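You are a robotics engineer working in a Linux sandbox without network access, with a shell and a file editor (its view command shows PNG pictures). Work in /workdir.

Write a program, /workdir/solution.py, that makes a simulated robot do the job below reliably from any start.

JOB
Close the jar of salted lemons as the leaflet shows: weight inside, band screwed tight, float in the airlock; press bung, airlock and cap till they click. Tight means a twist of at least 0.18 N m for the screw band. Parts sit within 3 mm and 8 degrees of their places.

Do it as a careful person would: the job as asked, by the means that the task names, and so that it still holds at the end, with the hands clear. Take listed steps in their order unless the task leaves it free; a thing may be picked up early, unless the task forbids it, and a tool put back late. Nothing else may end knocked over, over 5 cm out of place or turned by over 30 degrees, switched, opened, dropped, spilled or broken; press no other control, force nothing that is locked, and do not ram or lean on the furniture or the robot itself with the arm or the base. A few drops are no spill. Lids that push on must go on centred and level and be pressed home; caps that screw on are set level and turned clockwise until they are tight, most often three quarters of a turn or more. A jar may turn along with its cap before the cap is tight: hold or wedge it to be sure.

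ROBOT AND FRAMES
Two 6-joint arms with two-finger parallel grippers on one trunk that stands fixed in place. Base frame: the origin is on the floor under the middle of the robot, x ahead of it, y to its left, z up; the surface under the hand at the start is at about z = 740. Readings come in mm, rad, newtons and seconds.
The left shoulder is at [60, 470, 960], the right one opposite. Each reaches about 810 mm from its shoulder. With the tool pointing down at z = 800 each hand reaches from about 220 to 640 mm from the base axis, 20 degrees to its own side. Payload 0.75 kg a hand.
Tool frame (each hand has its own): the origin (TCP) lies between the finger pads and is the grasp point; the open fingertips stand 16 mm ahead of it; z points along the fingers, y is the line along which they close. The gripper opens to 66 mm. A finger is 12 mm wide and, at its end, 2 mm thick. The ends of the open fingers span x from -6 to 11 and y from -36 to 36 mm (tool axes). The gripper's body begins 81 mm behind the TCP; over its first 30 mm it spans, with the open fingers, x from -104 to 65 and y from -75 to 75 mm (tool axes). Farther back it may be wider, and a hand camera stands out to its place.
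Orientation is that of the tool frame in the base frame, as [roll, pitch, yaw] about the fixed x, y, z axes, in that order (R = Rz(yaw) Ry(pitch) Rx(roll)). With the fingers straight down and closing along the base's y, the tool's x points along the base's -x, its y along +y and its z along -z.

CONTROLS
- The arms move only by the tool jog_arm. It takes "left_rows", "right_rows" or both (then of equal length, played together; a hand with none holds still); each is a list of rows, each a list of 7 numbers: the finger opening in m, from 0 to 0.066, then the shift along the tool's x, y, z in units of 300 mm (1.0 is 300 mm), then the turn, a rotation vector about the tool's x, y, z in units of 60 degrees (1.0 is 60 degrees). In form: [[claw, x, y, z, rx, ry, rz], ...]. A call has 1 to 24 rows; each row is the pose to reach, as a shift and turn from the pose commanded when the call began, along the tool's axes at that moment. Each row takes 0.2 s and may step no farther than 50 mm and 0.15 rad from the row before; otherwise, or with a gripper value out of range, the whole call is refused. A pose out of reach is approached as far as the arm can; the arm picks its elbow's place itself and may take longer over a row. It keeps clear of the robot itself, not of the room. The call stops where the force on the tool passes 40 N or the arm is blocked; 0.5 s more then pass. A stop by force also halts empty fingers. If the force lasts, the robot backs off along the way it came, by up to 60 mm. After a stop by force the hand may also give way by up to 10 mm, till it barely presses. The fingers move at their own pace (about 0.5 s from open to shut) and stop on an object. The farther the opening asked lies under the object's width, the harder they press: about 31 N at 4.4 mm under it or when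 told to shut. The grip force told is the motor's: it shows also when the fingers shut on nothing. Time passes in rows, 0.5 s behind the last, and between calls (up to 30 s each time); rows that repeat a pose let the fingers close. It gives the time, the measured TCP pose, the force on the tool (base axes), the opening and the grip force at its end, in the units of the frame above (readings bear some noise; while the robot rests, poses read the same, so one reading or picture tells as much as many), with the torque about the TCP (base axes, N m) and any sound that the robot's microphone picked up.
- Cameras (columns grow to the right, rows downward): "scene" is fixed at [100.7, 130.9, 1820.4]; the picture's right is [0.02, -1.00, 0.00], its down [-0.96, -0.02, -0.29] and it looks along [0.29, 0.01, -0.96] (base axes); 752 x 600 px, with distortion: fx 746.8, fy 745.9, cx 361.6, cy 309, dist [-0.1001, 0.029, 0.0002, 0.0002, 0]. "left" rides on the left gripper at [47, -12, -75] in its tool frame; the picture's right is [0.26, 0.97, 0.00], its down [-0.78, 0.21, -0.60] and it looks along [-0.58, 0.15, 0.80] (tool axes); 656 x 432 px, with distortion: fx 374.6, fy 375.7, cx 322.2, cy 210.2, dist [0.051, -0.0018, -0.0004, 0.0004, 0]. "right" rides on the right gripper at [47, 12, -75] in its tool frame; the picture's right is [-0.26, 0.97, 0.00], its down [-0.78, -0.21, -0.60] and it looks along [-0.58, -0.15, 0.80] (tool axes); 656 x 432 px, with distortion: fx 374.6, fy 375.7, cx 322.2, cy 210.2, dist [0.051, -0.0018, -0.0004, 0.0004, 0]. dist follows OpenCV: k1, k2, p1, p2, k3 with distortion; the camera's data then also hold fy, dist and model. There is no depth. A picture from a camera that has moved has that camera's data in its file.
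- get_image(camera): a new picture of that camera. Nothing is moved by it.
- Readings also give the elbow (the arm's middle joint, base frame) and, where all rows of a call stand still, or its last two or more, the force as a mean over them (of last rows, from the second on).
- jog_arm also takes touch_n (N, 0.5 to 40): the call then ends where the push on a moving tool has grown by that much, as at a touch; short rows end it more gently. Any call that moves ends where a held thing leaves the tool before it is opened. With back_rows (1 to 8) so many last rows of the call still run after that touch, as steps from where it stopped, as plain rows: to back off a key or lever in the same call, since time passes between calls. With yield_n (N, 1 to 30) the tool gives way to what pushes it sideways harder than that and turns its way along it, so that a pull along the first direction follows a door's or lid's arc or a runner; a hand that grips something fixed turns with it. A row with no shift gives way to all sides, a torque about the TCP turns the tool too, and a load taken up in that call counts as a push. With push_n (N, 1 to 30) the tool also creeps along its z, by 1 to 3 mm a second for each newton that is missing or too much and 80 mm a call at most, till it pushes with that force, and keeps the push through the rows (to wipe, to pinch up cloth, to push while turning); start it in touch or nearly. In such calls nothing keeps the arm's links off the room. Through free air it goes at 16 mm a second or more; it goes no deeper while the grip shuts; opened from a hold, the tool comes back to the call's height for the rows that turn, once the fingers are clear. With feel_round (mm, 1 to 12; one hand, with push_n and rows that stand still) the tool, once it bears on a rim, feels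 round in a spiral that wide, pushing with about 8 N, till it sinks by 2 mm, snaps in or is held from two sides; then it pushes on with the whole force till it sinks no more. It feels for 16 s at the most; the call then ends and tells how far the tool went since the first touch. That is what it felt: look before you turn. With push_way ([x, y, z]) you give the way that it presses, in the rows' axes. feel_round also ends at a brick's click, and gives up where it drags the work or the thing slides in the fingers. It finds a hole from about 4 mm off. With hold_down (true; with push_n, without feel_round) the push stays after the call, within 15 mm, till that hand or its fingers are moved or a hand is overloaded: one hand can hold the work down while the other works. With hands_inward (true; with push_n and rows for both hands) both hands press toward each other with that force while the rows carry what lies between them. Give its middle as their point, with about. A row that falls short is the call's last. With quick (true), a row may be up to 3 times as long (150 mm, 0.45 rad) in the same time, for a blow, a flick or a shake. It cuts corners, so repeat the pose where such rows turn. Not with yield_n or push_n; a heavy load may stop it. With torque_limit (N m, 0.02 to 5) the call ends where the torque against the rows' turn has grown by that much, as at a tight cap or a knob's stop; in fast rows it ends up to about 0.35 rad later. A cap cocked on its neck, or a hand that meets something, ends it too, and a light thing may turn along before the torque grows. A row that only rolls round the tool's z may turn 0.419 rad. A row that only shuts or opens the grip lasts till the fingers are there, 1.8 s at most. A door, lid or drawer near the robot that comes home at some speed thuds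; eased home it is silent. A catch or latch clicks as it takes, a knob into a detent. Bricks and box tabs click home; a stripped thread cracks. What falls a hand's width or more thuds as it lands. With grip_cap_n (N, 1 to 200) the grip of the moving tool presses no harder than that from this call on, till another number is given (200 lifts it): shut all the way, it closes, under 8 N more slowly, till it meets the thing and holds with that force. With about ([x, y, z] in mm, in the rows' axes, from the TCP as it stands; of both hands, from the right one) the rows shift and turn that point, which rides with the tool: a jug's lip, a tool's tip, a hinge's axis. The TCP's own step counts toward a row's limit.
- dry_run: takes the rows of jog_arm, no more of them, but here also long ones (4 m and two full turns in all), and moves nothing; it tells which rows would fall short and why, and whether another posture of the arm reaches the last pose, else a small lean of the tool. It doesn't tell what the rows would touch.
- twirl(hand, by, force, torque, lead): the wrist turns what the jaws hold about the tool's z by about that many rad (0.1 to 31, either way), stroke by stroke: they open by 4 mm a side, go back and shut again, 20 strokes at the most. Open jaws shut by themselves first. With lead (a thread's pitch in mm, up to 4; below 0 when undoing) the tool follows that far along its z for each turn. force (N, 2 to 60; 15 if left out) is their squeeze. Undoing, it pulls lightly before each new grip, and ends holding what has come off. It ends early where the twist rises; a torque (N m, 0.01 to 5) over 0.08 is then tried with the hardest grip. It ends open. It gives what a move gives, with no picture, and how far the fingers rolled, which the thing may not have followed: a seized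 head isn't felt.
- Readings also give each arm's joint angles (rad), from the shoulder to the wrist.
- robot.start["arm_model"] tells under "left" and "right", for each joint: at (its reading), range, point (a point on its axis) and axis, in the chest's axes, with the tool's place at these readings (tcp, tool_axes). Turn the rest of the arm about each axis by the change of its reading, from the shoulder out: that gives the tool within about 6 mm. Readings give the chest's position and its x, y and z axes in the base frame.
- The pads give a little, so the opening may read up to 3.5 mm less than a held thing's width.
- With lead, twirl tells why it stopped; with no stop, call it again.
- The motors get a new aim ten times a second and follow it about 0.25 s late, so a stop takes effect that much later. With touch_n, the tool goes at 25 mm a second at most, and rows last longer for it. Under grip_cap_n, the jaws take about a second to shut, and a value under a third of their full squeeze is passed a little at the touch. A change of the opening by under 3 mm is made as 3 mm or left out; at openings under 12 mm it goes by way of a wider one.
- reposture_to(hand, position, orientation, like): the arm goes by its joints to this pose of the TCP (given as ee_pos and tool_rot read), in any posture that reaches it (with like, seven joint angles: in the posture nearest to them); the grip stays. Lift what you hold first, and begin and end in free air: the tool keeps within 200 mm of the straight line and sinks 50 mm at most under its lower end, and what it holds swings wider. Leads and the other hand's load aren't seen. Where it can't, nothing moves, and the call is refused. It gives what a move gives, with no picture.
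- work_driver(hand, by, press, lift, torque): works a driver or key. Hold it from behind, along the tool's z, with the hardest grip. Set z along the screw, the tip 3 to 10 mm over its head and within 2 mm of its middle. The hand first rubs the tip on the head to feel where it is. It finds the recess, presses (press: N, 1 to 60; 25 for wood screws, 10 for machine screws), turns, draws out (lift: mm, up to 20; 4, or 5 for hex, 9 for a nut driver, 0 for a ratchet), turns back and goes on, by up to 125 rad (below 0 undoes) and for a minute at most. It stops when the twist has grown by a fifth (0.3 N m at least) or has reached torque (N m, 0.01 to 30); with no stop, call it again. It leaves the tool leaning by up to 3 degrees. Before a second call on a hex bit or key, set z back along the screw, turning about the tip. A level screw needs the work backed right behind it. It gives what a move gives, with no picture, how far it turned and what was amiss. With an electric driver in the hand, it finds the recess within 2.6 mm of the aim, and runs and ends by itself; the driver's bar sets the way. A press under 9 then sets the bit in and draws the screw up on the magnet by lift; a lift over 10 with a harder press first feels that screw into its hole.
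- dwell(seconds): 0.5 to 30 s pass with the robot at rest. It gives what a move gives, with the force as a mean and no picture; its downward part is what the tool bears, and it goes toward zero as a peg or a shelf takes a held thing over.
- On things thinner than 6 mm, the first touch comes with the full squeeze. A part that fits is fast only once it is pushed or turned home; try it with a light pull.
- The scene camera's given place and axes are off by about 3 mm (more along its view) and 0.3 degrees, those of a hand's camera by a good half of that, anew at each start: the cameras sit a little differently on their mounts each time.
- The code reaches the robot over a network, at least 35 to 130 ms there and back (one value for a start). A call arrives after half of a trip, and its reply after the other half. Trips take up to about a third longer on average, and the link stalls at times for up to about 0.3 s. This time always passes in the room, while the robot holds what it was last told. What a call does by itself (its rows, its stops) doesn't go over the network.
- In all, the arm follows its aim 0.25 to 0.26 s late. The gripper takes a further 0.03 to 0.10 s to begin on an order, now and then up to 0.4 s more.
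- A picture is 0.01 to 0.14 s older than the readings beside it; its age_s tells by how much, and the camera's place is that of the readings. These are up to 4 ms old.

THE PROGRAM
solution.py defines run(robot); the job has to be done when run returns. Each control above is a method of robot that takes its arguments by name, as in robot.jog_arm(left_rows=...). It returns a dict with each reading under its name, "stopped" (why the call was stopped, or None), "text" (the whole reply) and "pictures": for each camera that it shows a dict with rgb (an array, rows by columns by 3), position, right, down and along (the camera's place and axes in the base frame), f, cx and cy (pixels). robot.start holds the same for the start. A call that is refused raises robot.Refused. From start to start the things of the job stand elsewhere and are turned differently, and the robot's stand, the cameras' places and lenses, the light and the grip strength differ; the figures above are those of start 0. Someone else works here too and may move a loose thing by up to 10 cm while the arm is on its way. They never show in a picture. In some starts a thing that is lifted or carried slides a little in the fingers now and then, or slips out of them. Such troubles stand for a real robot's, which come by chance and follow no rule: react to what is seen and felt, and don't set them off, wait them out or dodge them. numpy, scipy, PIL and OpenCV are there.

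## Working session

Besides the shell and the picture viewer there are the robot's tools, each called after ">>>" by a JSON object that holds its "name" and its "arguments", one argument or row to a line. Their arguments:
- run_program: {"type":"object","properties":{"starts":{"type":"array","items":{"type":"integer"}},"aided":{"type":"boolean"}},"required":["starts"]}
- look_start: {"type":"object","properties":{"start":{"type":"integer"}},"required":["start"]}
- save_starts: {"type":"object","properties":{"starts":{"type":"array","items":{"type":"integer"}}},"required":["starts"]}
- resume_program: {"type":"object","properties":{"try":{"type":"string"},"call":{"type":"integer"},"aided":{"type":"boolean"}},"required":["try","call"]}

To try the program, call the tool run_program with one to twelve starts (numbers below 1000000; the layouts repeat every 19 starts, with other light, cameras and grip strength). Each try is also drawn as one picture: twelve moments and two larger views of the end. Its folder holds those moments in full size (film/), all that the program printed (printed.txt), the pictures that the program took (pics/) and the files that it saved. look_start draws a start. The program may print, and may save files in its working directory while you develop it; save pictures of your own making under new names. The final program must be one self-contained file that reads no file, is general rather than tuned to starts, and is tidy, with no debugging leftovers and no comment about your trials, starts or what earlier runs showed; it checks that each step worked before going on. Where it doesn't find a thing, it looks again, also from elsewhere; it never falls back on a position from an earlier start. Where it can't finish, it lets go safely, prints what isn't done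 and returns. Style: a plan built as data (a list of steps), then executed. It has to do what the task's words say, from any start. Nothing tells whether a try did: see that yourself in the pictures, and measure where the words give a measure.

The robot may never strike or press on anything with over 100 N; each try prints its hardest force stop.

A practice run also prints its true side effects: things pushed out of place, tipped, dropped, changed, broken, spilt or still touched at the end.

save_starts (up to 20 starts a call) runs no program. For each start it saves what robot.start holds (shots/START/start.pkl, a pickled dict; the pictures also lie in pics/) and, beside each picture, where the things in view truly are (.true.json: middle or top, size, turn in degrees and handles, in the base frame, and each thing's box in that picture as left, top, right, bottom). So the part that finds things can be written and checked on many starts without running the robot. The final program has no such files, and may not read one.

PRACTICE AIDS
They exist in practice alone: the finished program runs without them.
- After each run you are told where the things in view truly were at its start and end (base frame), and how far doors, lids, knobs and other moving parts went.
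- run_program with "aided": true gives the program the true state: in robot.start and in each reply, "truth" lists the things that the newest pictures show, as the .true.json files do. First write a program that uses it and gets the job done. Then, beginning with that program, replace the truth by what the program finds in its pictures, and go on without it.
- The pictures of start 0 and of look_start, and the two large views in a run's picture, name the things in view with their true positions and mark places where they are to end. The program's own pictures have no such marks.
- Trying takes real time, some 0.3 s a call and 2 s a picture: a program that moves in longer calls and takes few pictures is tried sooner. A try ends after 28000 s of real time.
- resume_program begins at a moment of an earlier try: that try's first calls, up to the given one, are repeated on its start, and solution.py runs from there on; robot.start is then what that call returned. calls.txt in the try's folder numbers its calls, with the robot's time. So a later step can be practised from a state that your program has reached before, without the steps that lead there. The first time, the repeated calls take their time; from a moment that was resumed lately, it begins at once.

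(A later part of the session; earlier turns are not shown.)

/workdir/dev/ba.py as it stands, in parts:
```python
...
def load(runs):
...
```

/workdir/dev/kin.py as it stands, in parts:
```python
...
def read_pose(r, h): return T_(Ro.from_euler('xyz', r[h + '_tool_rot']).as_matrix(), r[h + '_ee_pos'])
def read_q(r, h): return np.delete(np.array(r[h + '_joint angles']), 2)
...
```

```bash
cd /workdir; sed 's/np.int64//g' runs/008_start16/printed.txt | cut -c1-220
```

```text
down 787 [447.8, -251.8, 783.5] [2.4, 1.3, 4.8]
down 784 [446.9, -252.3, 779.8] [-2.4, -0.2, 3.7]
down 781 [446.5, -252.6, 776.8] [-5.2, -2.1, 5.1]
down 778 [446.5, -252.5, 773.5] [-5.0, -2.2, 5.1]
down 775 [447.3, -252.3, 772.2] [-1.3, -1.0, 4.5]
down 772 [446.5, -252.4, 767.9] [-5.9, -4.8, 4.8]
down 769 [447.3, -252.2, 765.5] [-3.1, -1.2, 3.9]
down 766 [447.1, -252.2, 762.6] [-3.5, -2.6, 4.4]
down 763 [447.9, -251.8, 761.1] [0.2, 0.3, 3.9]
down 760 [447.4, -252.0, 757.2] [-1.0, -0.3, 3.7]
down 757 [447.4, -252.2, 756.3] [-2.8, -2.8, 9.6]
ramp [0, 0, -3, 0, 0, 0] dq [ 0.6  4.5 -0.2  3.1 -6.9 -5. ] [ 447.5 -252.2  756.2] [-8.  -4.6 12.7] [ 1.3 -2.3 -0.2]
ramp [0, 0, -6, 0, 0, 0] dq [ 0.6  9.5  2.6  3.1 -7.1 -5. ] [ 447.6 -252.2  756.1] [ 0.1 -0.6 15.8] [-1.4  2.5 -0.2]
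ramp [0, 0, -9, 0, 0, 0] dq [ 0.6 14.5  5.5  3.2 -5.3 -5. ] [ 447.6 -252.3  756.1] [ 1.7  0.5 19.6] [-1.6  2.6  0.3]
ramp [0, 0, -12, 0, 0, 0] dq [ 0.6 19.6  6.3  3.3 -5.4 -5. ] [ 447.7 -252.3  756. ] [ 0.3 -0.2 22.6] [-1.9  1.9  0.7]
ramp [0, 0, -15, 0, 0, 0] dq [ 0.6 24.6  9.2  3.3 -5.6 -5. ] [ 447.7 -252.4  756. ] [-2.2 -1.4 26.1] [-2.2  1.7  1.1]
ramp [0, 0, -18, 0, 0, 0] dq [ 0.6 29.6 12.   3.4 -5.8 -5. ] [ 447.7 -252.4  755.9] [-4.3 -2.7 29.4] [-1.6 -1.4  1.7]
side [(6), (0), (-18), (0), (0), (0)] dq [-34.8  25.6   1.7 -20.1 -28.9  -3. ] [ 448.1 -252.4  755.5] [-13.4  -0.3  34.8] [ 0.8  3.8 -1.4]
side [(-6), (0), (-18), (0), (0), (0)] dq [40.  31.6 25.4 22.8 16.4  0. ] [ 447.9 -252.3  756.4] [ 3.  -5.1 22.6] [-1.9 -5.9  2.9]
side [(0), (6), (-18), (0), (0), (0)] dq [ 68.7  25.4  10.7  36.7 -25.7   9. ] [ 448.4 -252.2  756.3] [  1.8 -12.7  35. ] [-6.9  2.3  3.2]
side [(0), (-6), (-18), (0), (0), (0)] dq [-65.4  29.9  21.3 -31.    6.2   5. ] [ 447.4 -252.3  755.5] [ 0.8 13.4 23.4] [ 2.1  0.8 -0.5]
side [(0), (0), (-18), (0), (0), (0)] dq [ 0.6 27.6 14.   5.4 -5.8 10. ] [ 447.8 -252.4  755.8] [-1.9 -0.9 30.9] [-2.3 -0.2  2.7]
down 787 [447.4, -251.6, 783.6] [0.3, -0.6, 5.8]
down 784 [447.0, -251.9, 780.0] [-1.9, -0.4, 5.9]
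down 781 [446.7, -252.3, 776.5] [-3.6, -1.6, 5.3]
down 778 [446.8, -252.4, 773.5] [-2.7, -0.6, 5.0]
down 775 [446.4, -252.8, 770.2] [-2.7, -2.0, 4.5]
down 772 [446.5, -252.9, 767.3] [-1.6, -1.6, 5.7]
down 769 [446.0, -253.0, 763.4] [-4.4, -0.7, 5.2]
down 766 [446.2, -253.1, 761.1] [-3.8, -0.8, 5.9]
down 763 [445.4, -253.4, 758.9] [-8.9, -3.2, 7.8]
down 760 [446.3, -253.0, 758.8] [-9.7, -5.2, 15.9]
down 757 [447.2, -252.6, 758.7] [-12.7, -7.9, 23.3]
ramp [0, 0, -3, 0, 0, 0] dq [ 2.6 15.8 -3.9 -2.  -3.1  5. ] [ 447.5 -252.5  758.7] [-10.   -6.5  21.1] [-0.3 -0.3  1.1]
ramp [0, 0, -6, 0, 0, 0] dq [  3.6  20.8  -0.6  17.    5.9 -14. ] [ 447.5 -252.6  758.7] [-11.3  -5.8  25.4] [ 0.7 -0.7 -1. ]
ramp [0, 0, -9, 0, 0, 0] dq [  2.6  25.9   4.6 -14.    7.9  17. ] [ 447.4 -252.4  758.6] [-9.4 -6.1 25.7] [ 0.3 -1.6  0.5]
ramp [0, 0, -12, 0, 0, 0] dq [  0.6  30.9   7.9 -38.   16.9  42. ] [ 447.4 -252.4  758.6] [-6.5 -5.  28.2] [ 0.4 -1.9  1.3]
ramp [0, 0, -15, 0, 0, 0] dq [  5.6  35.9  11.1  52.   25.8 -52. ] [ 447.6 -252.6  758.6] [-5.7 -1.8 30.6] [ 1.1  0.  -1.5]
ramp [0, 0, -18, 0, 0, 0] dq [ 2.6 40.9 16.4 -7.  30.8  7. ] [ 447.5 -252.5  758.5] [-3.1 -2.8 32.2] [ 0.7 -2.2  1.2]
side [(6), (0), (-18), (0), (0), (0)] dq [-24.7  36.    7.4  55.8   5.3 -54. ] [ 447.8 -252.5  758.5] [-10.9  -0.1  33.1] [-0.4  3.7 -0.6]
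side [(-6), (0), (-18), (0), (0), (0)] dq [ 32.9  44.9  29.4  16.1  40.3 -21. ] [ 447.1 -252.3  758.3] [ 5.1 -0.3 29.7] [ 2.  -3.8 -1.1]
side [(0), (6), (-18), (0), (0), (0)] dq [ 54.6  38.7  13.8 -28.2   3.6  31. ] [ 447.1 -252.2  758.3] [ 2.5 -5.8 29.5] [-3.2  2.8 -1.5]
side [(0), (-6), (-18), (0), (0), (0)] dq [-53.4  43.2  34.   -6.8  16.    3. ] [ 447.3 -251.8  758.5] [-5.1  3.3 31.9] [ 3.2 -3.4  1.7]
STOPPED stopped in row 3 (right hand): the force on the tool passed its limit at 40 N (the readings are from after the stop); the commanded pose is now the measured one
side [(0), (0), (-18), (0), (0), (0)] dq [  0.6  42.9  26.4 -35.    4.8  33. ] [ 448.  -252.1  759.2] [-4.8 -2.2 39. ] [ 1.  -2.6  1.3]
down 787 [297.9, -131.9, 785.5] [0.8, -0.4, 4.7]
down 784 [298.0, -132.0, 782.5] [-0.1, -1.4, 4.5]
down 781 [297.5, -132.2, 778.4] [-0.8, -2.6, 4.5]
down 778 [297.4, -132.3, 775.1] [-0.6, -3.1, 4.4]
down 775 [297.6, -132.1, 773.5] [0.5, -0.6, 4.7]
down 772 [297.4, -132.0, 770.4] [-0.9, -1.1, 5.1]
down 769 [297.3, -132.2, 767.3] [-1.0, -2.8, 4.4]
down 766 [297.0, -132.5, 763.4] [-1.6, -1.4, 5.3]
down 763 [297.2, -132.6, 761.0] [-1.2, -3.7, 7.0]
down 760 [298.1, -132.2, 761.1] [-3.1, -7.2, 13.0]
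ramp [0, 0, -3, 0, 0, 0] dq [ -0.2  10.7  -2.4  17.8  -4.7 -26.4] [ 298.1 -132.1  761. ] [-6.1 -7.7 15. ] [-0.9  0.6 -1.9]
ramp [0, 0, -6, 0, 0, 0] dq [ 1.8 13.4 -0.5 -7.2 -6.9 -1.4] [ 298.5 -132.1  760.9] [-4.8 -9.7 22.4] [-2.2  1.6  1.6]
ramp [0, 0, -9, 0, 0, 0] dq [ -0.2  20.    3.4   1.9  -9.  -13.4] [ 298.1 -132.1  760.9] [-3.6 -5.6 20.1] [-0.8  2.8  1.6]
ramp [0, 0, -12, 0, 0, 0] dq [ -1.2  24.6   6.3   3.   -7.2 -20.4] [ 298.2 -132.1  760.8] [-6.5 -8.8 25. ] [-0.5  2.8 -0.6]
ramp [0, 0, -15, 0, 0, 0] dq [ -1.2  29.3   9.2 -14.   -9.4  -1.4] [ 298.2 -132.1  760.8] [-4.3 -6.6 28. ] [-1.9  1.6  1.2]
ramp [0, 0, -18, 0, 0, 0] dq [ -3.2  33.9  12.1  -5.9  -8.6 -17.4] [ 298.1 -132.1  760.7] [-5.1 -5.4 27.7] [-1.1  0.3 -3.2]
side [(6), (0), (-18), (0), (0), (0)] dq [-54.3  30.8   8.2  24.9 -29.6 -43.4] [ 299.1 -132.   760.8] [-14.3  -3.9  29.5] [-1.   5.1  2.5]
side [(-6), (0), (-18), (0), (0), (0)] dq [43.9 37.  24.1  0.3 13.5 -3.4] [ 297.  -132.2  760.4] [ 1.2 -7.7 28.2] [-3.  -4.8 -1.1]
side [(0), (6), (-18), (0), (0), (0)] dq [ 32.   28.6   5.7  27.1  -4.3 -10.4] [ 297.3 -132.   760.5] [ -3.6 -16.2  32.4] [-4.1 -0.6  1.8]
side [(0), (-6), (-18), (0), (0), (0)] dq [-40.4  37.2  26.6   4.1 -19.8 -36.4] [ 297.4 -132.   760.5] [-10.1   0.6  28.8] [ 0.7 -0.4 -4.4]
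side [(0), (0), (-18), (0), (0), (0)] dq [ -5.2  33.9  14.1   8.1  -8.6 -10.4] [ 297.3 -132.   760.5] [-3.5 -4.5 30.1] [-1.5  2.   2.1]
```

```bash
cd /workdir; cat > dev/an14.py <<'E'
import sys; sys.path.insert(0,'/workdir/dev')
from ba import *
np.set_printoptions(precision=2,suppress=True,linewidth=220)
L=[e for e in pickle.load(open('runs/008_start16/log.pkl','rb')) if e['kind']=='line' and 'tag' in e and not e['r']['stopped']]
E=[];T=[];K=[]
for e in L:
    h=e['h']; r=e['r']; qr=read_q(r,h); q=ik(h,read_pose(r,h),qr); qc=ik(h,e['cmd'],qr); J=jac(h,q); J[:3]/=1000
    t=J.T@np.r_[r[h+'_mean force'],r[h+'_torque']]; E.append(qc-q);T.append(-t);K.append(round(q[4],1)); print(q,(qc-q)*1000,-t)
E,T,K=map(np.array,(E,T,K))
for k in sorted(set(K)):
  m=K==k; print(k,m.sum())
  for j in range(6):
    c=np.polyfit(E[m,j],T[m,j],1); print(j,c,(np.polyval(c,E[m,j])-T[m,j]).std().round(2))
E
python3 dev/an14.py
```

```text
[ 0.51  0.65  1.68 -0.    0.82  0.  ] [ 0.85  6.21 -3.28  2.2  -5.21 -4.62] [ 0.05  4.04 -0.73 -0.   -1.59 -0.02]
[ 0.51  0.65  1.68 -0.    0.82  0.  ] [ 0.96 10.8  -0.01  2.27 -5.37 -4.51] [ 0.27  6.7   3.03  0.07 -0.36 -0.02]
[ 0.51  0.65  1.68 -0.    0.82  0.  ] [ 1.15 16.43  1.62  2.34 -3.91 -4.33] [ 0.17  8.74  4.6   0.1  -0.    0.03]
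[ 0.51  0.65  1.68 -0.    0.82  0.  ] [ 1.26 21.03  4.9   2.41 -4.07 -4.22] [ 0.06  9.8   4.66  0.15 -0.27  0.07]
[ 0.51  0.65  1.68 -0.    0.82  0.  ] [ 1.45 26.18  7.51  2.48 -4.11 -4.03] [-0.06 10.83  4.32  0.18 -0.82  0.11]
[ 0.51  0.65  1.68 -0.    0.82  0.  ] [ 1.45 30.98 10.36  2.54 -4.05 -4.03] [-0.05 12.06  4.3   0.31 -1.02  0.17]
[ 0.52  0.65  1.68 -0.02  0.82  0.  ] [-34.82  26.24   0.55 -19.53 -29.02  -4.21] [-2.64 12.8   2.43 -1.15 -2.67 -0.13]
[ 0.5   0.65  1.68  0.02  0.82 -0.  ] [39.2  34.23 23.47 21.75 18.25  0.44] [ 2.37 10.5   5.36  1.35  0.42  0.29]
[ 0.5   0.65  1.68  0.04  0.82 -0.01] [ 68.6   27.12   9.87  37.23 -25.03   7.36] [ 5.   14.11  5.18  2.22 -1.45  0.3 ]
[ 0.53  0.65  1.68 -0.04  0.82 -0.  ] [-66.81  30.82  18.26 -29.27   7.23   2.52] [-4.99 11.93  8.06 -1.7   1.52 -0.05]
[ 0.51  0.65  1.68 -0.01  0.82 -0.01] [ 0.61 30.57 10.74  5.47 -3.98  9.12] [-0.33 13.22  5.69  0.33 -0.58  0.27]
[ 0.51  0.51  2.17 -0.   -0.13 -0.  ] [ 2.23 16.55 -6.1   1.57 -1.2   1.11] [0.26 7.01 0.03 0.1  0.39 0.11]
[ 0.51  0.51  2.17 -0.02 -0.13  0.01] [  3.35  21.65  -3.04  17.78   7.91 -14.87] [-0.13  8.84  0.83 -0.09  0.82 -0.1 ]
[ 0.51  0.51  2.17  0.02 -0.12 -0.02] [  0.61  26.78   3.32 -22.65   8.69  23.82] [0.28 9.32 1.6  0.05 1.14 0.07]
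[ 0.51  0.51  2.17  0.04 -0.12 -0.05] [ -0.52  31.8    6.57 -43.71  17.77  45.44] [ 0.41 11.07  3.59  0.12  1.96  0.14]
[ 0.51  0.51  2.16 -0.04 -0.12  0.04] [  4.54  36.79  10.72  39.68  24.87 -42.31] [-0.39 12.47  5.02 -0.16  2.46 -0.18]
[ 0.51  0.51  2.16 -0.01 -0.12  0.01] [ 2.42 41.66 14.48  5.42 32.4  -5.06] [ 0.28 13.73  6.37  0.11  3.1   0.13]
[ 0.51  0.51  2.16 -0.05 -0.12  0.06] [-25.02  37.25   5.47  61.55   8.57 -60.75] [-2.27 12.45  3.65 -0.01  1.78 -0.13]
[ 0.51  0.51  2.16 -0.03 -0.1   0.03] [ 33.    46.1   29.11  22.82  41.83 -27.32] [ 1.35 14.48  9.59 -0.16  4.36 -0.08]
[ 0.51  0.51  2.16  0.03 -0.1  -0.04] [ 53.83  39.8   13.6  -40.57   5.22  43.12] [ 2.93 12.57  6.55 -0.19  2.74 -0.05]
[ 0.51  0.51  2.15  0.03 -0.09 -0.01] [-54.61  44.77  30.61 -15.91  18.29  10.64] [-2.55 14.07  7.09  0.2   3.38  0.08]
[ 0.82  0.47  2.17  1.26  0.31 -1.83] [  0.83  11.81  -2.88  20.76  -6.51 -27.54] [-0.04  4.06 -1.14 -0.06 -0.94 -0.19]
[ 0.82  0.47  2.17  1.28  0.3  -1.85] [ 1.63 15.93 -1.45 -4.27 -7.22 -6.43] [ 0.53  6.85  0.12  0.12 -0.93  0.08]
[ 0.82  0.47  2.17  1.26  0.3  -1.84] [  0.1   21.07   2.25   1.33  -8.87 -14.02] [-0.05  6.66  1.28 -0.13 -1.08  0.01]
[ 0.82  0.47  2.17  1.26  0.3  -1.84] [ -1.77  26.01   5.05  -2.99  -6.78 -17.41] [-0.04  7.86  0.52 -0.25 -1.41 -0.18]
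[ 0.82  0.47  2.17  1.26  0.3  -1.85] [ -1.44  30.51   8.19 -10.25  -9.75  -5.46] [ 0.02  9.66  2.5  -0.24 -1.15  0.04]
[ 0.82  0.47  2.17  1.25  0.3  -1.84] [ -3.13  35.33  11.9   -7.03  -9.65 -16.08] [-0.14  9.77  2.73 -0.64 -1.08 -0.29]
[ 0.83  0.47  2.17  1.23  0.29 -1.81] [-54.1   33.28   5.38  21.45 -28.94 -40.39] [-4.14  9.18  0.58 -0.25 -3.52 -0.01]
[ 0.82  0.47  2.17  1.23  0.31 -1.86] [45.23 37.27 21.5  -5.55 12.04  3.96] [ 2.34 10.67  4.16 -0.24  0.61  0.14]
[ 0.82  0.47  2.17  1.25  0.3  -1.85] [31.17 31.02  3.77 20.67 -4.41 -4.09] [ 2.44 10.14  0.56  0.3  -0.31  0.21]
[ 0.82  0.47  2.17  1.22  0.3  -1.82] [-39.24  38.59  23.33  -3.27 -20.99 -28.43] [-3.09 10.59  3.59 -1.01 -2.29 -0.37]
[ 0.82  0.47  2.17  1.24  0.3  -1.84] [-6.17 35.66 12.07  5.46 -7.69 -9.56] [-0.33 10.95  3.87 -0.35 -1.23  0.1 ]
-0.1 10
0 [52.3  -0.09] 0.43
1 [248.91   3.06] 0.26
2 [235.96   1.96] 1.0
3 [-1.24  0.  ] 0.12
4 [76.16  0.96] 0.66
5 [2.33 0.01] 0.08
0.3 11
0 [70.17 -0.05] 0.33
1 [229.51   2.16] 0.61
2 [186.19   0.2 ] 0.71
3 [12.63 -0.29] 0.3
4 [99.77 -0.32] 0.25
5 [8.95 0.09] 0.14
0.8 11
0 [72.34 -0.11] 0.19
1 [288.06   3.61] 1.41
2 [210.05   2.66] 1.33
3 [59.39  0.01] 0.07
4 [69.89 -0.24] 0.61
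5 [18.44  0.11] 0.11
```

```bash
cd /workdir
cat > dev/an15.py <<'E'
import json,glob,numpy as np,cv2
ims=[]
for s in range(19):
    th={}
    for f in glob.glob(f'shots/{s}/pics/*.true.json'):
        for t in json.load(open(f))['things']: th[t['name']]=t
    im=np.full((330,480,3),255,np.uint8); sc=0.4
    P=lambda x,y:(int(240-y*sc),int(330-(x-20)*sc))
    for n,t in th.items():
        c=t['centre']; sz=t['size']
        col={'lemon jar':(0,200,200),'brown weight':(30,60,120),'white jar lid':(150,150,150),'orange float':(0,140,255),'screw band':(0,150,190),'red bung':(0,0,220),'airlock cup':(200,120,0),'green airlock cap':(0,180,0)}.get(n,(0,0,0))
        if n in('leaflet','airlock drainer','airlock cup'):
            L,W=(62,32) if n=='airlock cup' else sz[:2]; a=np.radians(t['yaw']); u=np.array([np.cos(a),np.sin(a)]); v=np.array([-u[1],u[0]])
            cv2.polylines(im,[np.array([P(*(np.array(c[:2])+i*u*L/2+j*v*W/2)) for i,j in((1,1),(1,-1),(-1,-1),(-1,1))])],True,col)
        else: cv2.circle(im,P(*c[:2]),int(sz[0]/2*sc),col,-1 if sum(col) else 1)
    for y in(470,-470): cv2.circle(im,P(60,y),4,(0,0,0),-1); cv2.circle(im,P(60,y),int(590*sc),(200,200,200))
    cv2.putText(im,str(s),(5,20),0,.7,(0,0,0)); cv2.rectangle(im,(0,0),(479,329),(0,0,0)); ims.append(im)
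    print(s,{n:(th[n]['centre'][:2],th[n]['yaw']) for n in('leaflet','salt mill','airlock drainer','pot of basil','lemon jar') if n in th},[n for n in th if n not in('leaflet','salt mill','airlock drainer','pot of basil','lemon jar','brown weight','white jar lid','orange float','screw band','red bung','airlock cup','green airlock cap')])
ims.append(ims[0]*0+255)
cv2.imwrite('tmp/a.png',np.vstack([np.hstack(ims[i:i+4]) for i in range(0,20,4)]))
E
python3 dev/an15.py
```

```text
0 {'leaflet': ([632.0, 134.0], -91.0), 'airlock drainer': ([480.0, 330.0], -90.0), 'lemon jar': ([362.0, 116.0], 114.0)} []
1 {'airlock drainer': ([551.0, 208.0], -86.0), 'lemon jar': ([552.0, 23.0], -30.0)} []
2 {'leaflet': ([678.0, -7.0], -90.0), 'airlock drainer': ([530.0, 230.0], -90.0), 'lemon jar': ([421.0, 216.0], -27.0)} []
3 {'leaflet': ([651.0, 68.0], -91.0), 'airlock drainer': ([480.0, 280.0], -90.0), 'lemon jar': ([368.0, 1.0], 124.0)} []
4 {'leaflet': ([661.0, 60.0], -90.0), 'salt mill': ([690.0, 370.0], -90.0), 'airlock drainer': ([480.0, 280.0], -90.0), 'lemon jar': ([379.0, 125.0], -29.0)} []
5 {'leaflet': ([638.0, -20.0], -89.0), 'airlock drainer': ([480.0, 230.0], -90.0), 'lemon jar': ([455.0, -79.0], -143.0)} []
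6 {'leaflet': ([711.0, 60.0], -90.0), 'airlock drainer': ([530.0, 280.0], -90.0), 'lemon jar': ([438.0, 112.0], 75.0)} []
7 {'airlock drainer': ([539.0, 250.0], -122.0), 'lemon jar': ([514.0, -44.0], -9.0)} []
8 {'leaflet': ([650.0, 45.0], -88.0), 'salt mill': ([690.0, 320.0], -90.0), 'airlock drainer': ([480.0, 230.0], -90.0), 'lemon jar': ([473.0, 2.0], -85.0)} []
9 {'leaflet': ([644.0, 33.0], -95.0), 'airlock drainer': ([480.0, 230.0], -90.0), 'lemon jar': ([342.0, -124.0], 157.0)} []
10 {'leaflet': ([711.0, 60.0], -90.0), 'airlock drainer': ([530.0, 280.0], -90.0), 'lemon jar': ([527.0, 100.0], -32.0)} []
11 {'leaflet': ([649.0, 47.0], -89.0), 'salt mill': ([690.0, 370.0], -90.0), 'airlock drainer': ([480.0, 280.0], -90.0), 'lemon jar': ([382.0, 23.0], -13.0)} []
12 {'leaflet': ([600.0, 78.0], -91.0), 'airlock drainer': ([442.0, 342.0], -80.0), 'lemon jar': ([429.0, 139.0], 95.0)} []
13 {'leaflet': ([600.0, 79.0], -91.0), 'airlock drainer': ([430.0, 280.0], -90.0), 'pot of basil': ([595.0, -500.0], -70.0), 'lemon jar': ([347.0, -138.0], 97.0)} []
14 {'leaflet': ([620.0, 122.0], -90.0), 'salt mill': ([640.0, 420.0], -90.0), 'airlock drainer': ([422.0, 348.0], -100.0), 'lemon jar': ([440.0, 91.0], 85.0)} []
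15 {'leaflet': ([599.0, -54.0], -85.0), 'airlock drainer': ([430.0, 187.0], -91.0), 'lemon jar': ([299.0, -50.0], -23.0)} []
16 {'leaflet': ([610.0, -5.0], -90.0), 'salt mill': ([640.0, 370.0], -90.0), 'airlock drainer': ([430.0, 280.0], -90.0), 'pot of basil': ([595.0, -500.0], -70.0), 'lemon jar': ([410.0, 60.0], -90.0)} []
17 {'leaflet': ([684.0, 50.0], -91.0), 'salt mill': ([740.0, 370.0], -90.0), 'airlock drainer': ([530.0, 280.0], -90.0), 'lemon jar': ([512.0, 63.0], -80.0)} []
18 {'leaflet': ([634.0, -11.0], -90.0), 'salt mill': ([690.0, 270.0], -90.0), 'airlock drainer': ([480.0, 180.0], -90.0), 'lemon jar': ([460.0, -46.0], 83.0)} []
```

View /workdir/tmp/a.png

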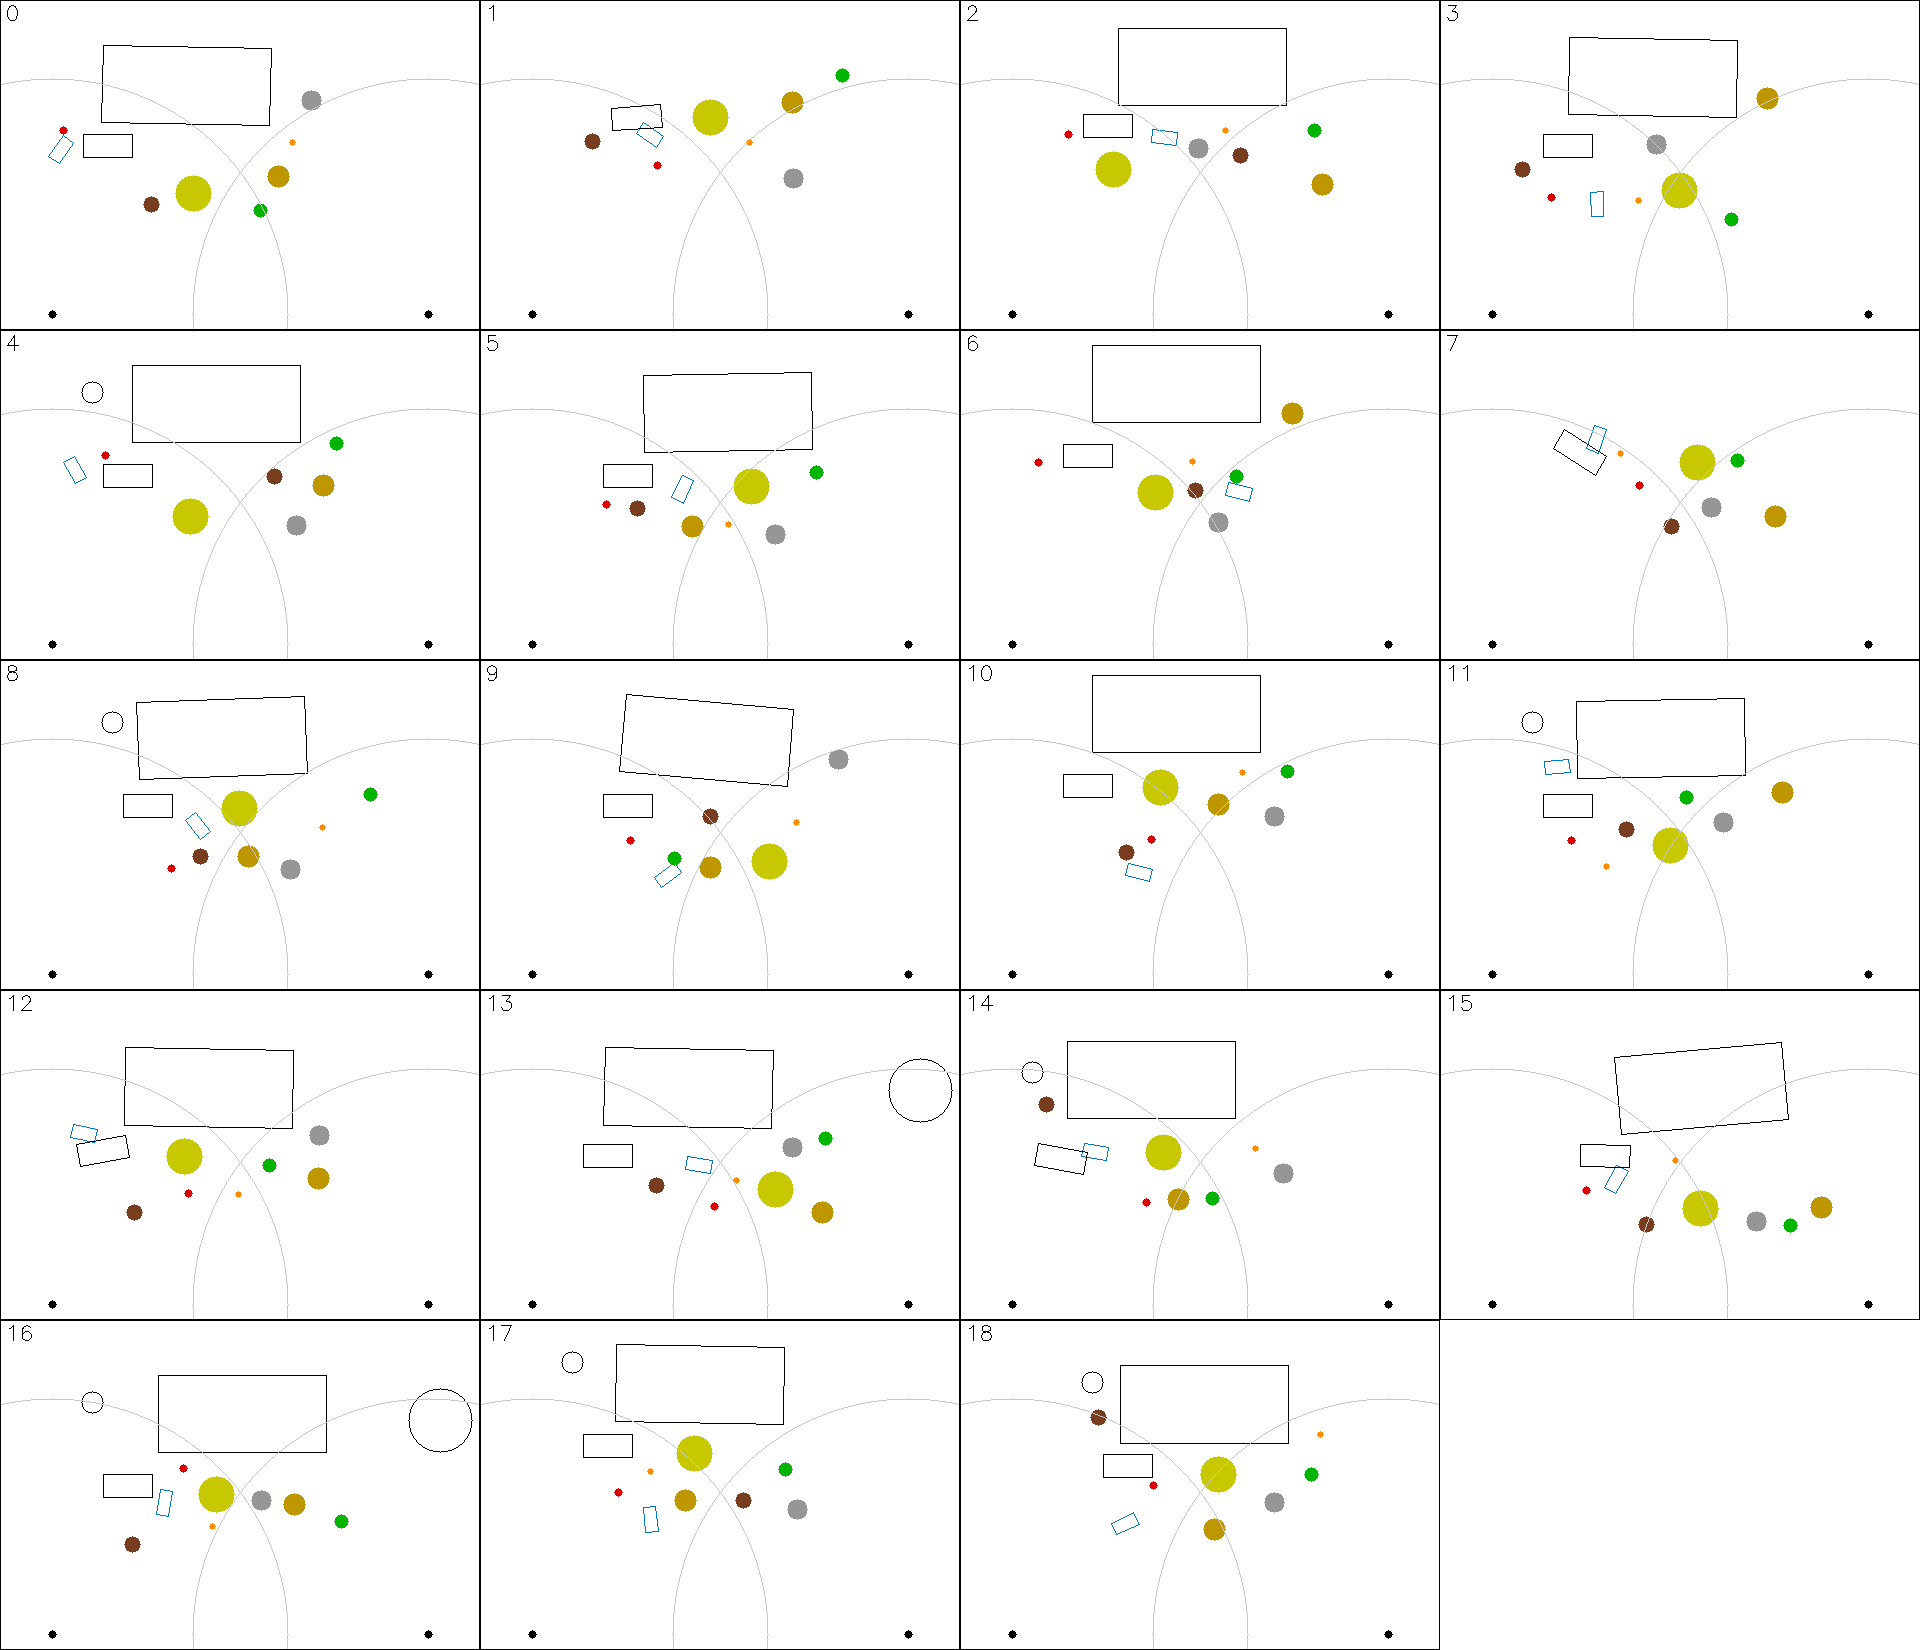

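View /workdir/start0/pics/000_scene.png

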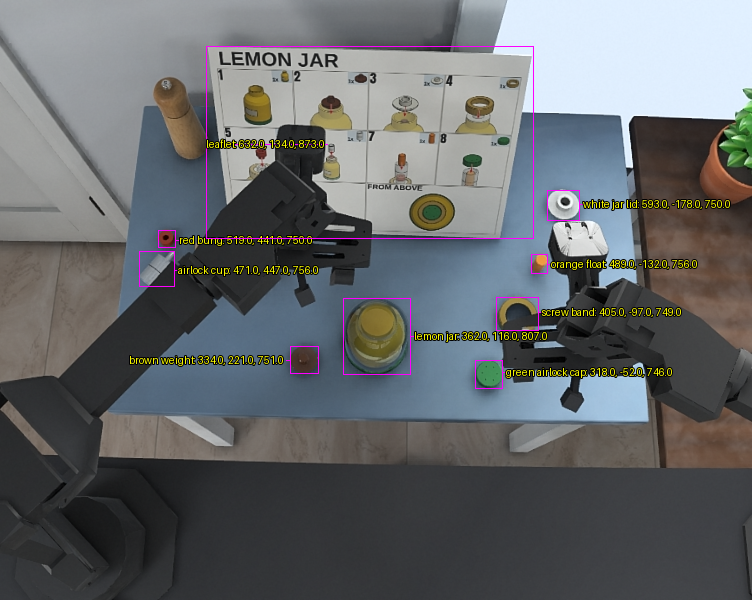

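```bash
cd /workdir; cat > dev/an16.py <<'E'
import json,glob,numpy as np,cv2
ims=[]
for s in range(19):
    best=None
    for cam in ('scene','left','right'):
        for t in json.load(open(f'shots/{s}/pics/000_{cam}.true.json'))['things']:
            if t['name']=='airlock cup':
                b=t['box']; im=cv2.imread(f'shots/{s}/pics/000_{cam}.png'); c=((b[0]+b[2])//2,(b[1]+b[3])//2)
                if 20<c[0]<im.shape[1]-20 and 20<c[1]<im.shape[0]-20:
                    x=cv2.resize(cv2.getRectSubPix(im,(130,130),c),(260,260),interpolation=cv2.INTER_CUBIC); cv2.putText(x,f"{s}{cam[0]} y{t['yaw']:.0f} t{t['tilt']} z{t['foot_top_z'][0]:.0f}-{t['foot_top_z'][1]:.0f}",(3,15),0,.5,(0,255,255),1); ims.append(x)
while len(ims)%7: ims.append(ims[0]*0)
cv2.imwrite('tmp/a.png',np.vstack([np.hstack(ims[i:i+7]) for i in range(0,len(ims),7)]))
E
python3 dev/an16.py
```

```text
Traceback (most recent call last):
  File "/workdir/dev/an16.py", line 8, in <module>
    b=t['box']; im=cv2.imread(f'shots/{s}/pics/000_{cam}.png'); c=((b[0]+b[2])//2,(b[1]+b[3])//2)
      ~^^^^^^^
KeyError: 'box'
```

View /workdir/tmp/a.png

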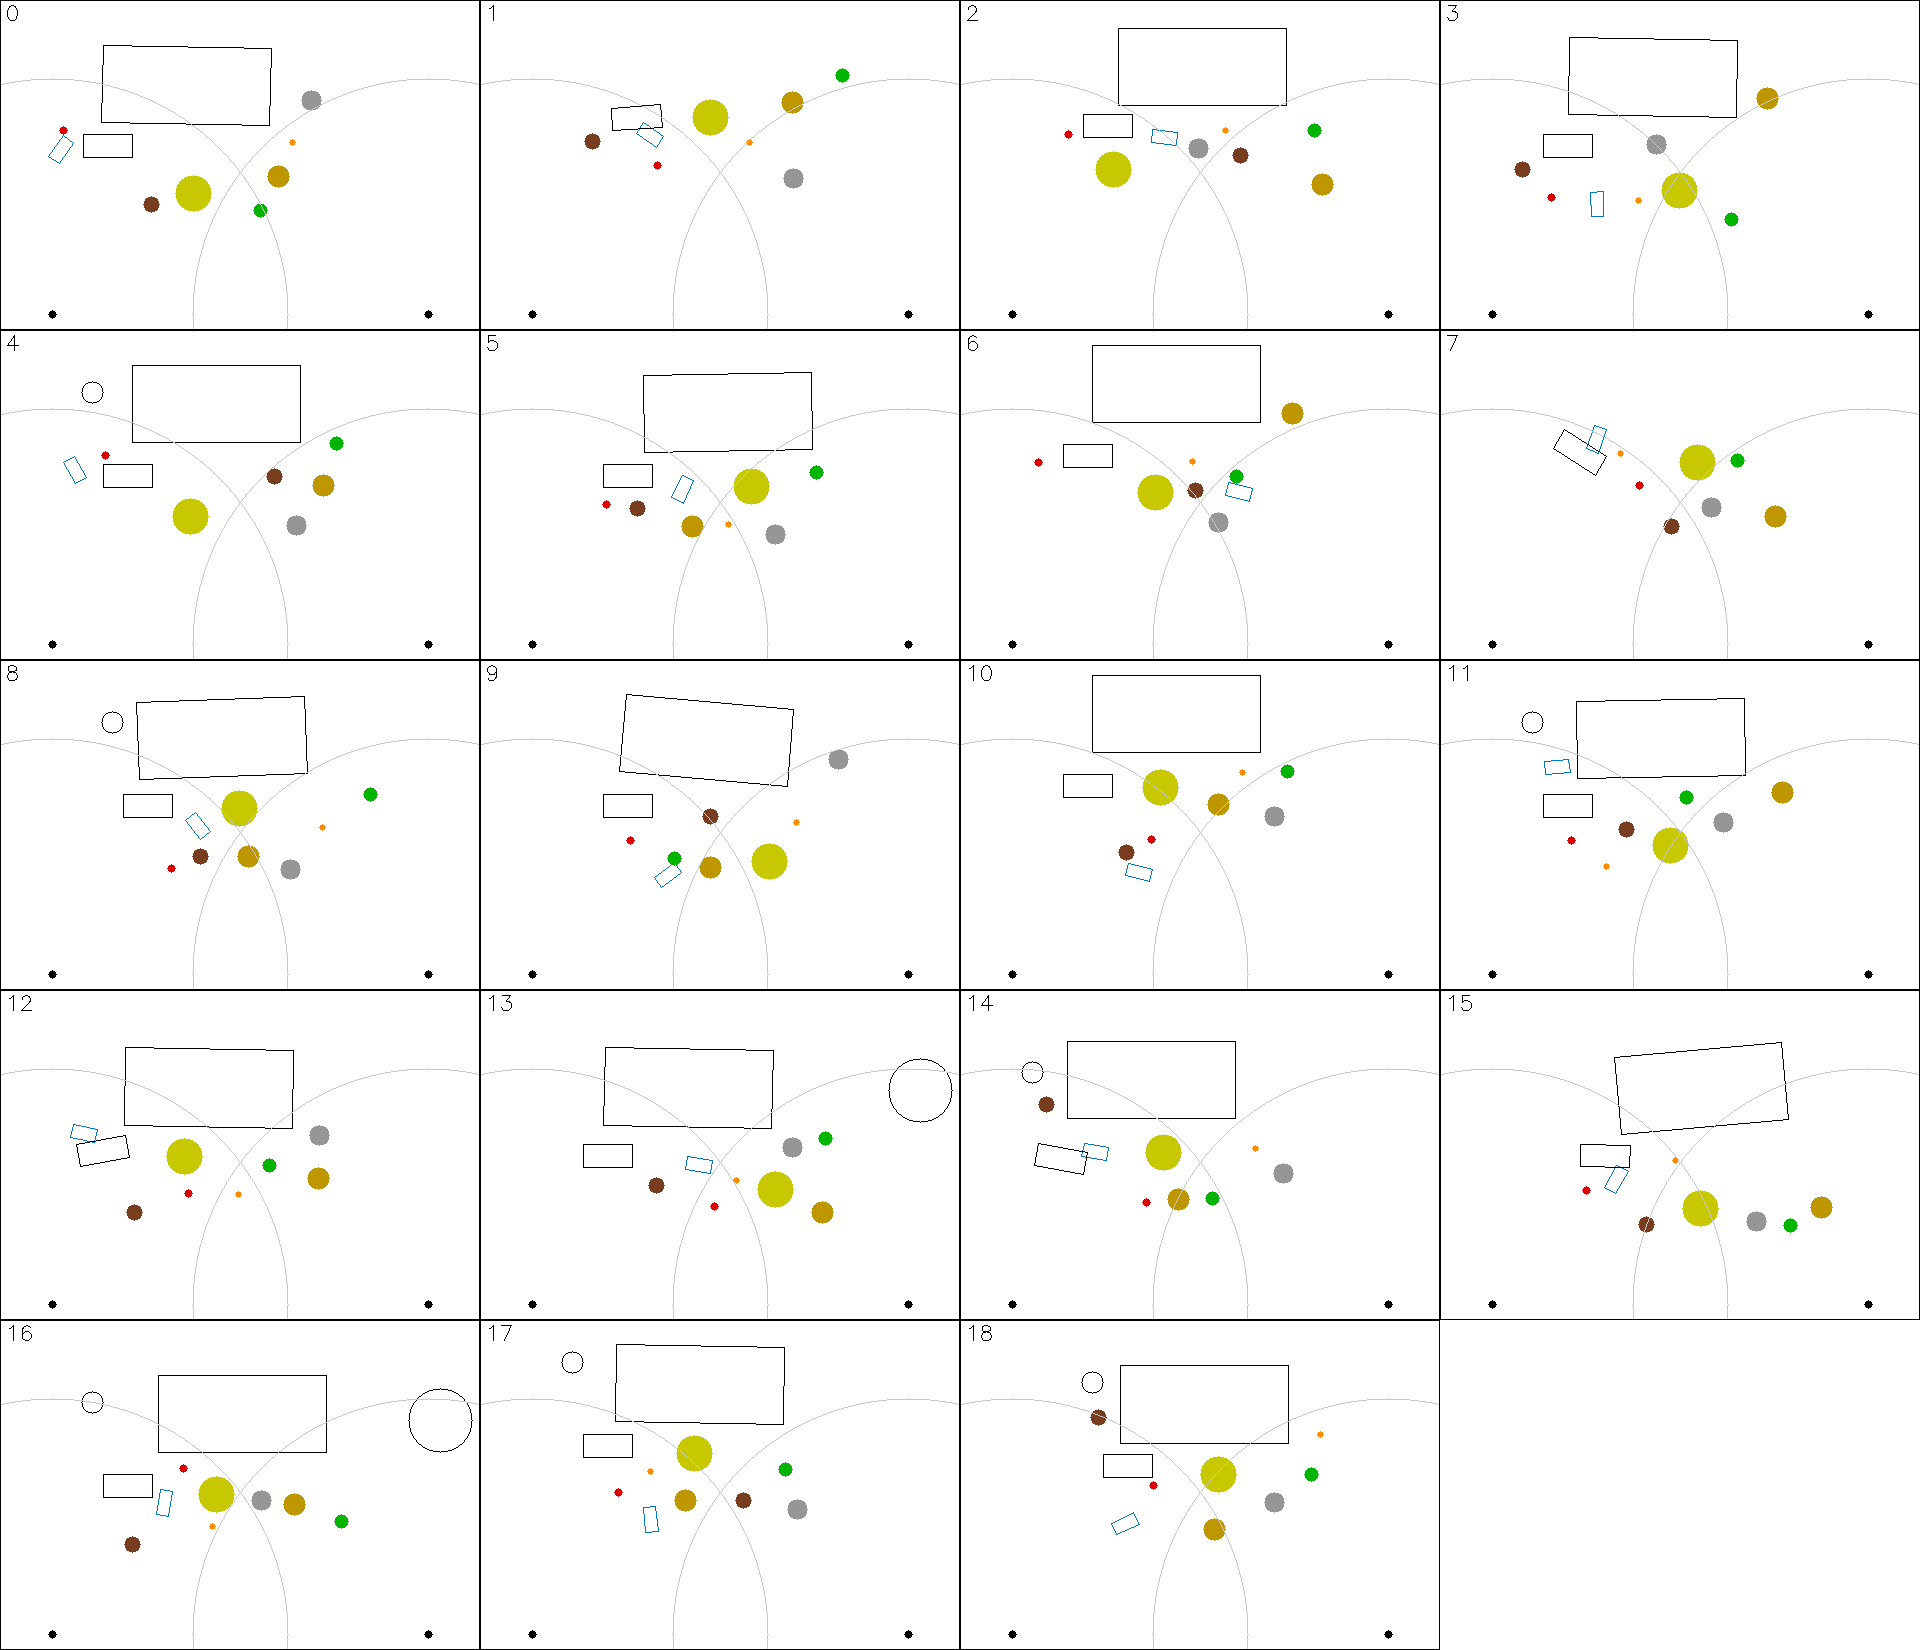

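```bash
cd /workdir; sed -i "s/if t\['name'\]=='airlock cup':/if t['name']=='airlock cup' and 'box' in t:/" dev/an16.py; rm tmp/a.png; python3 dev/an16.py
```

```text
(no output)
```

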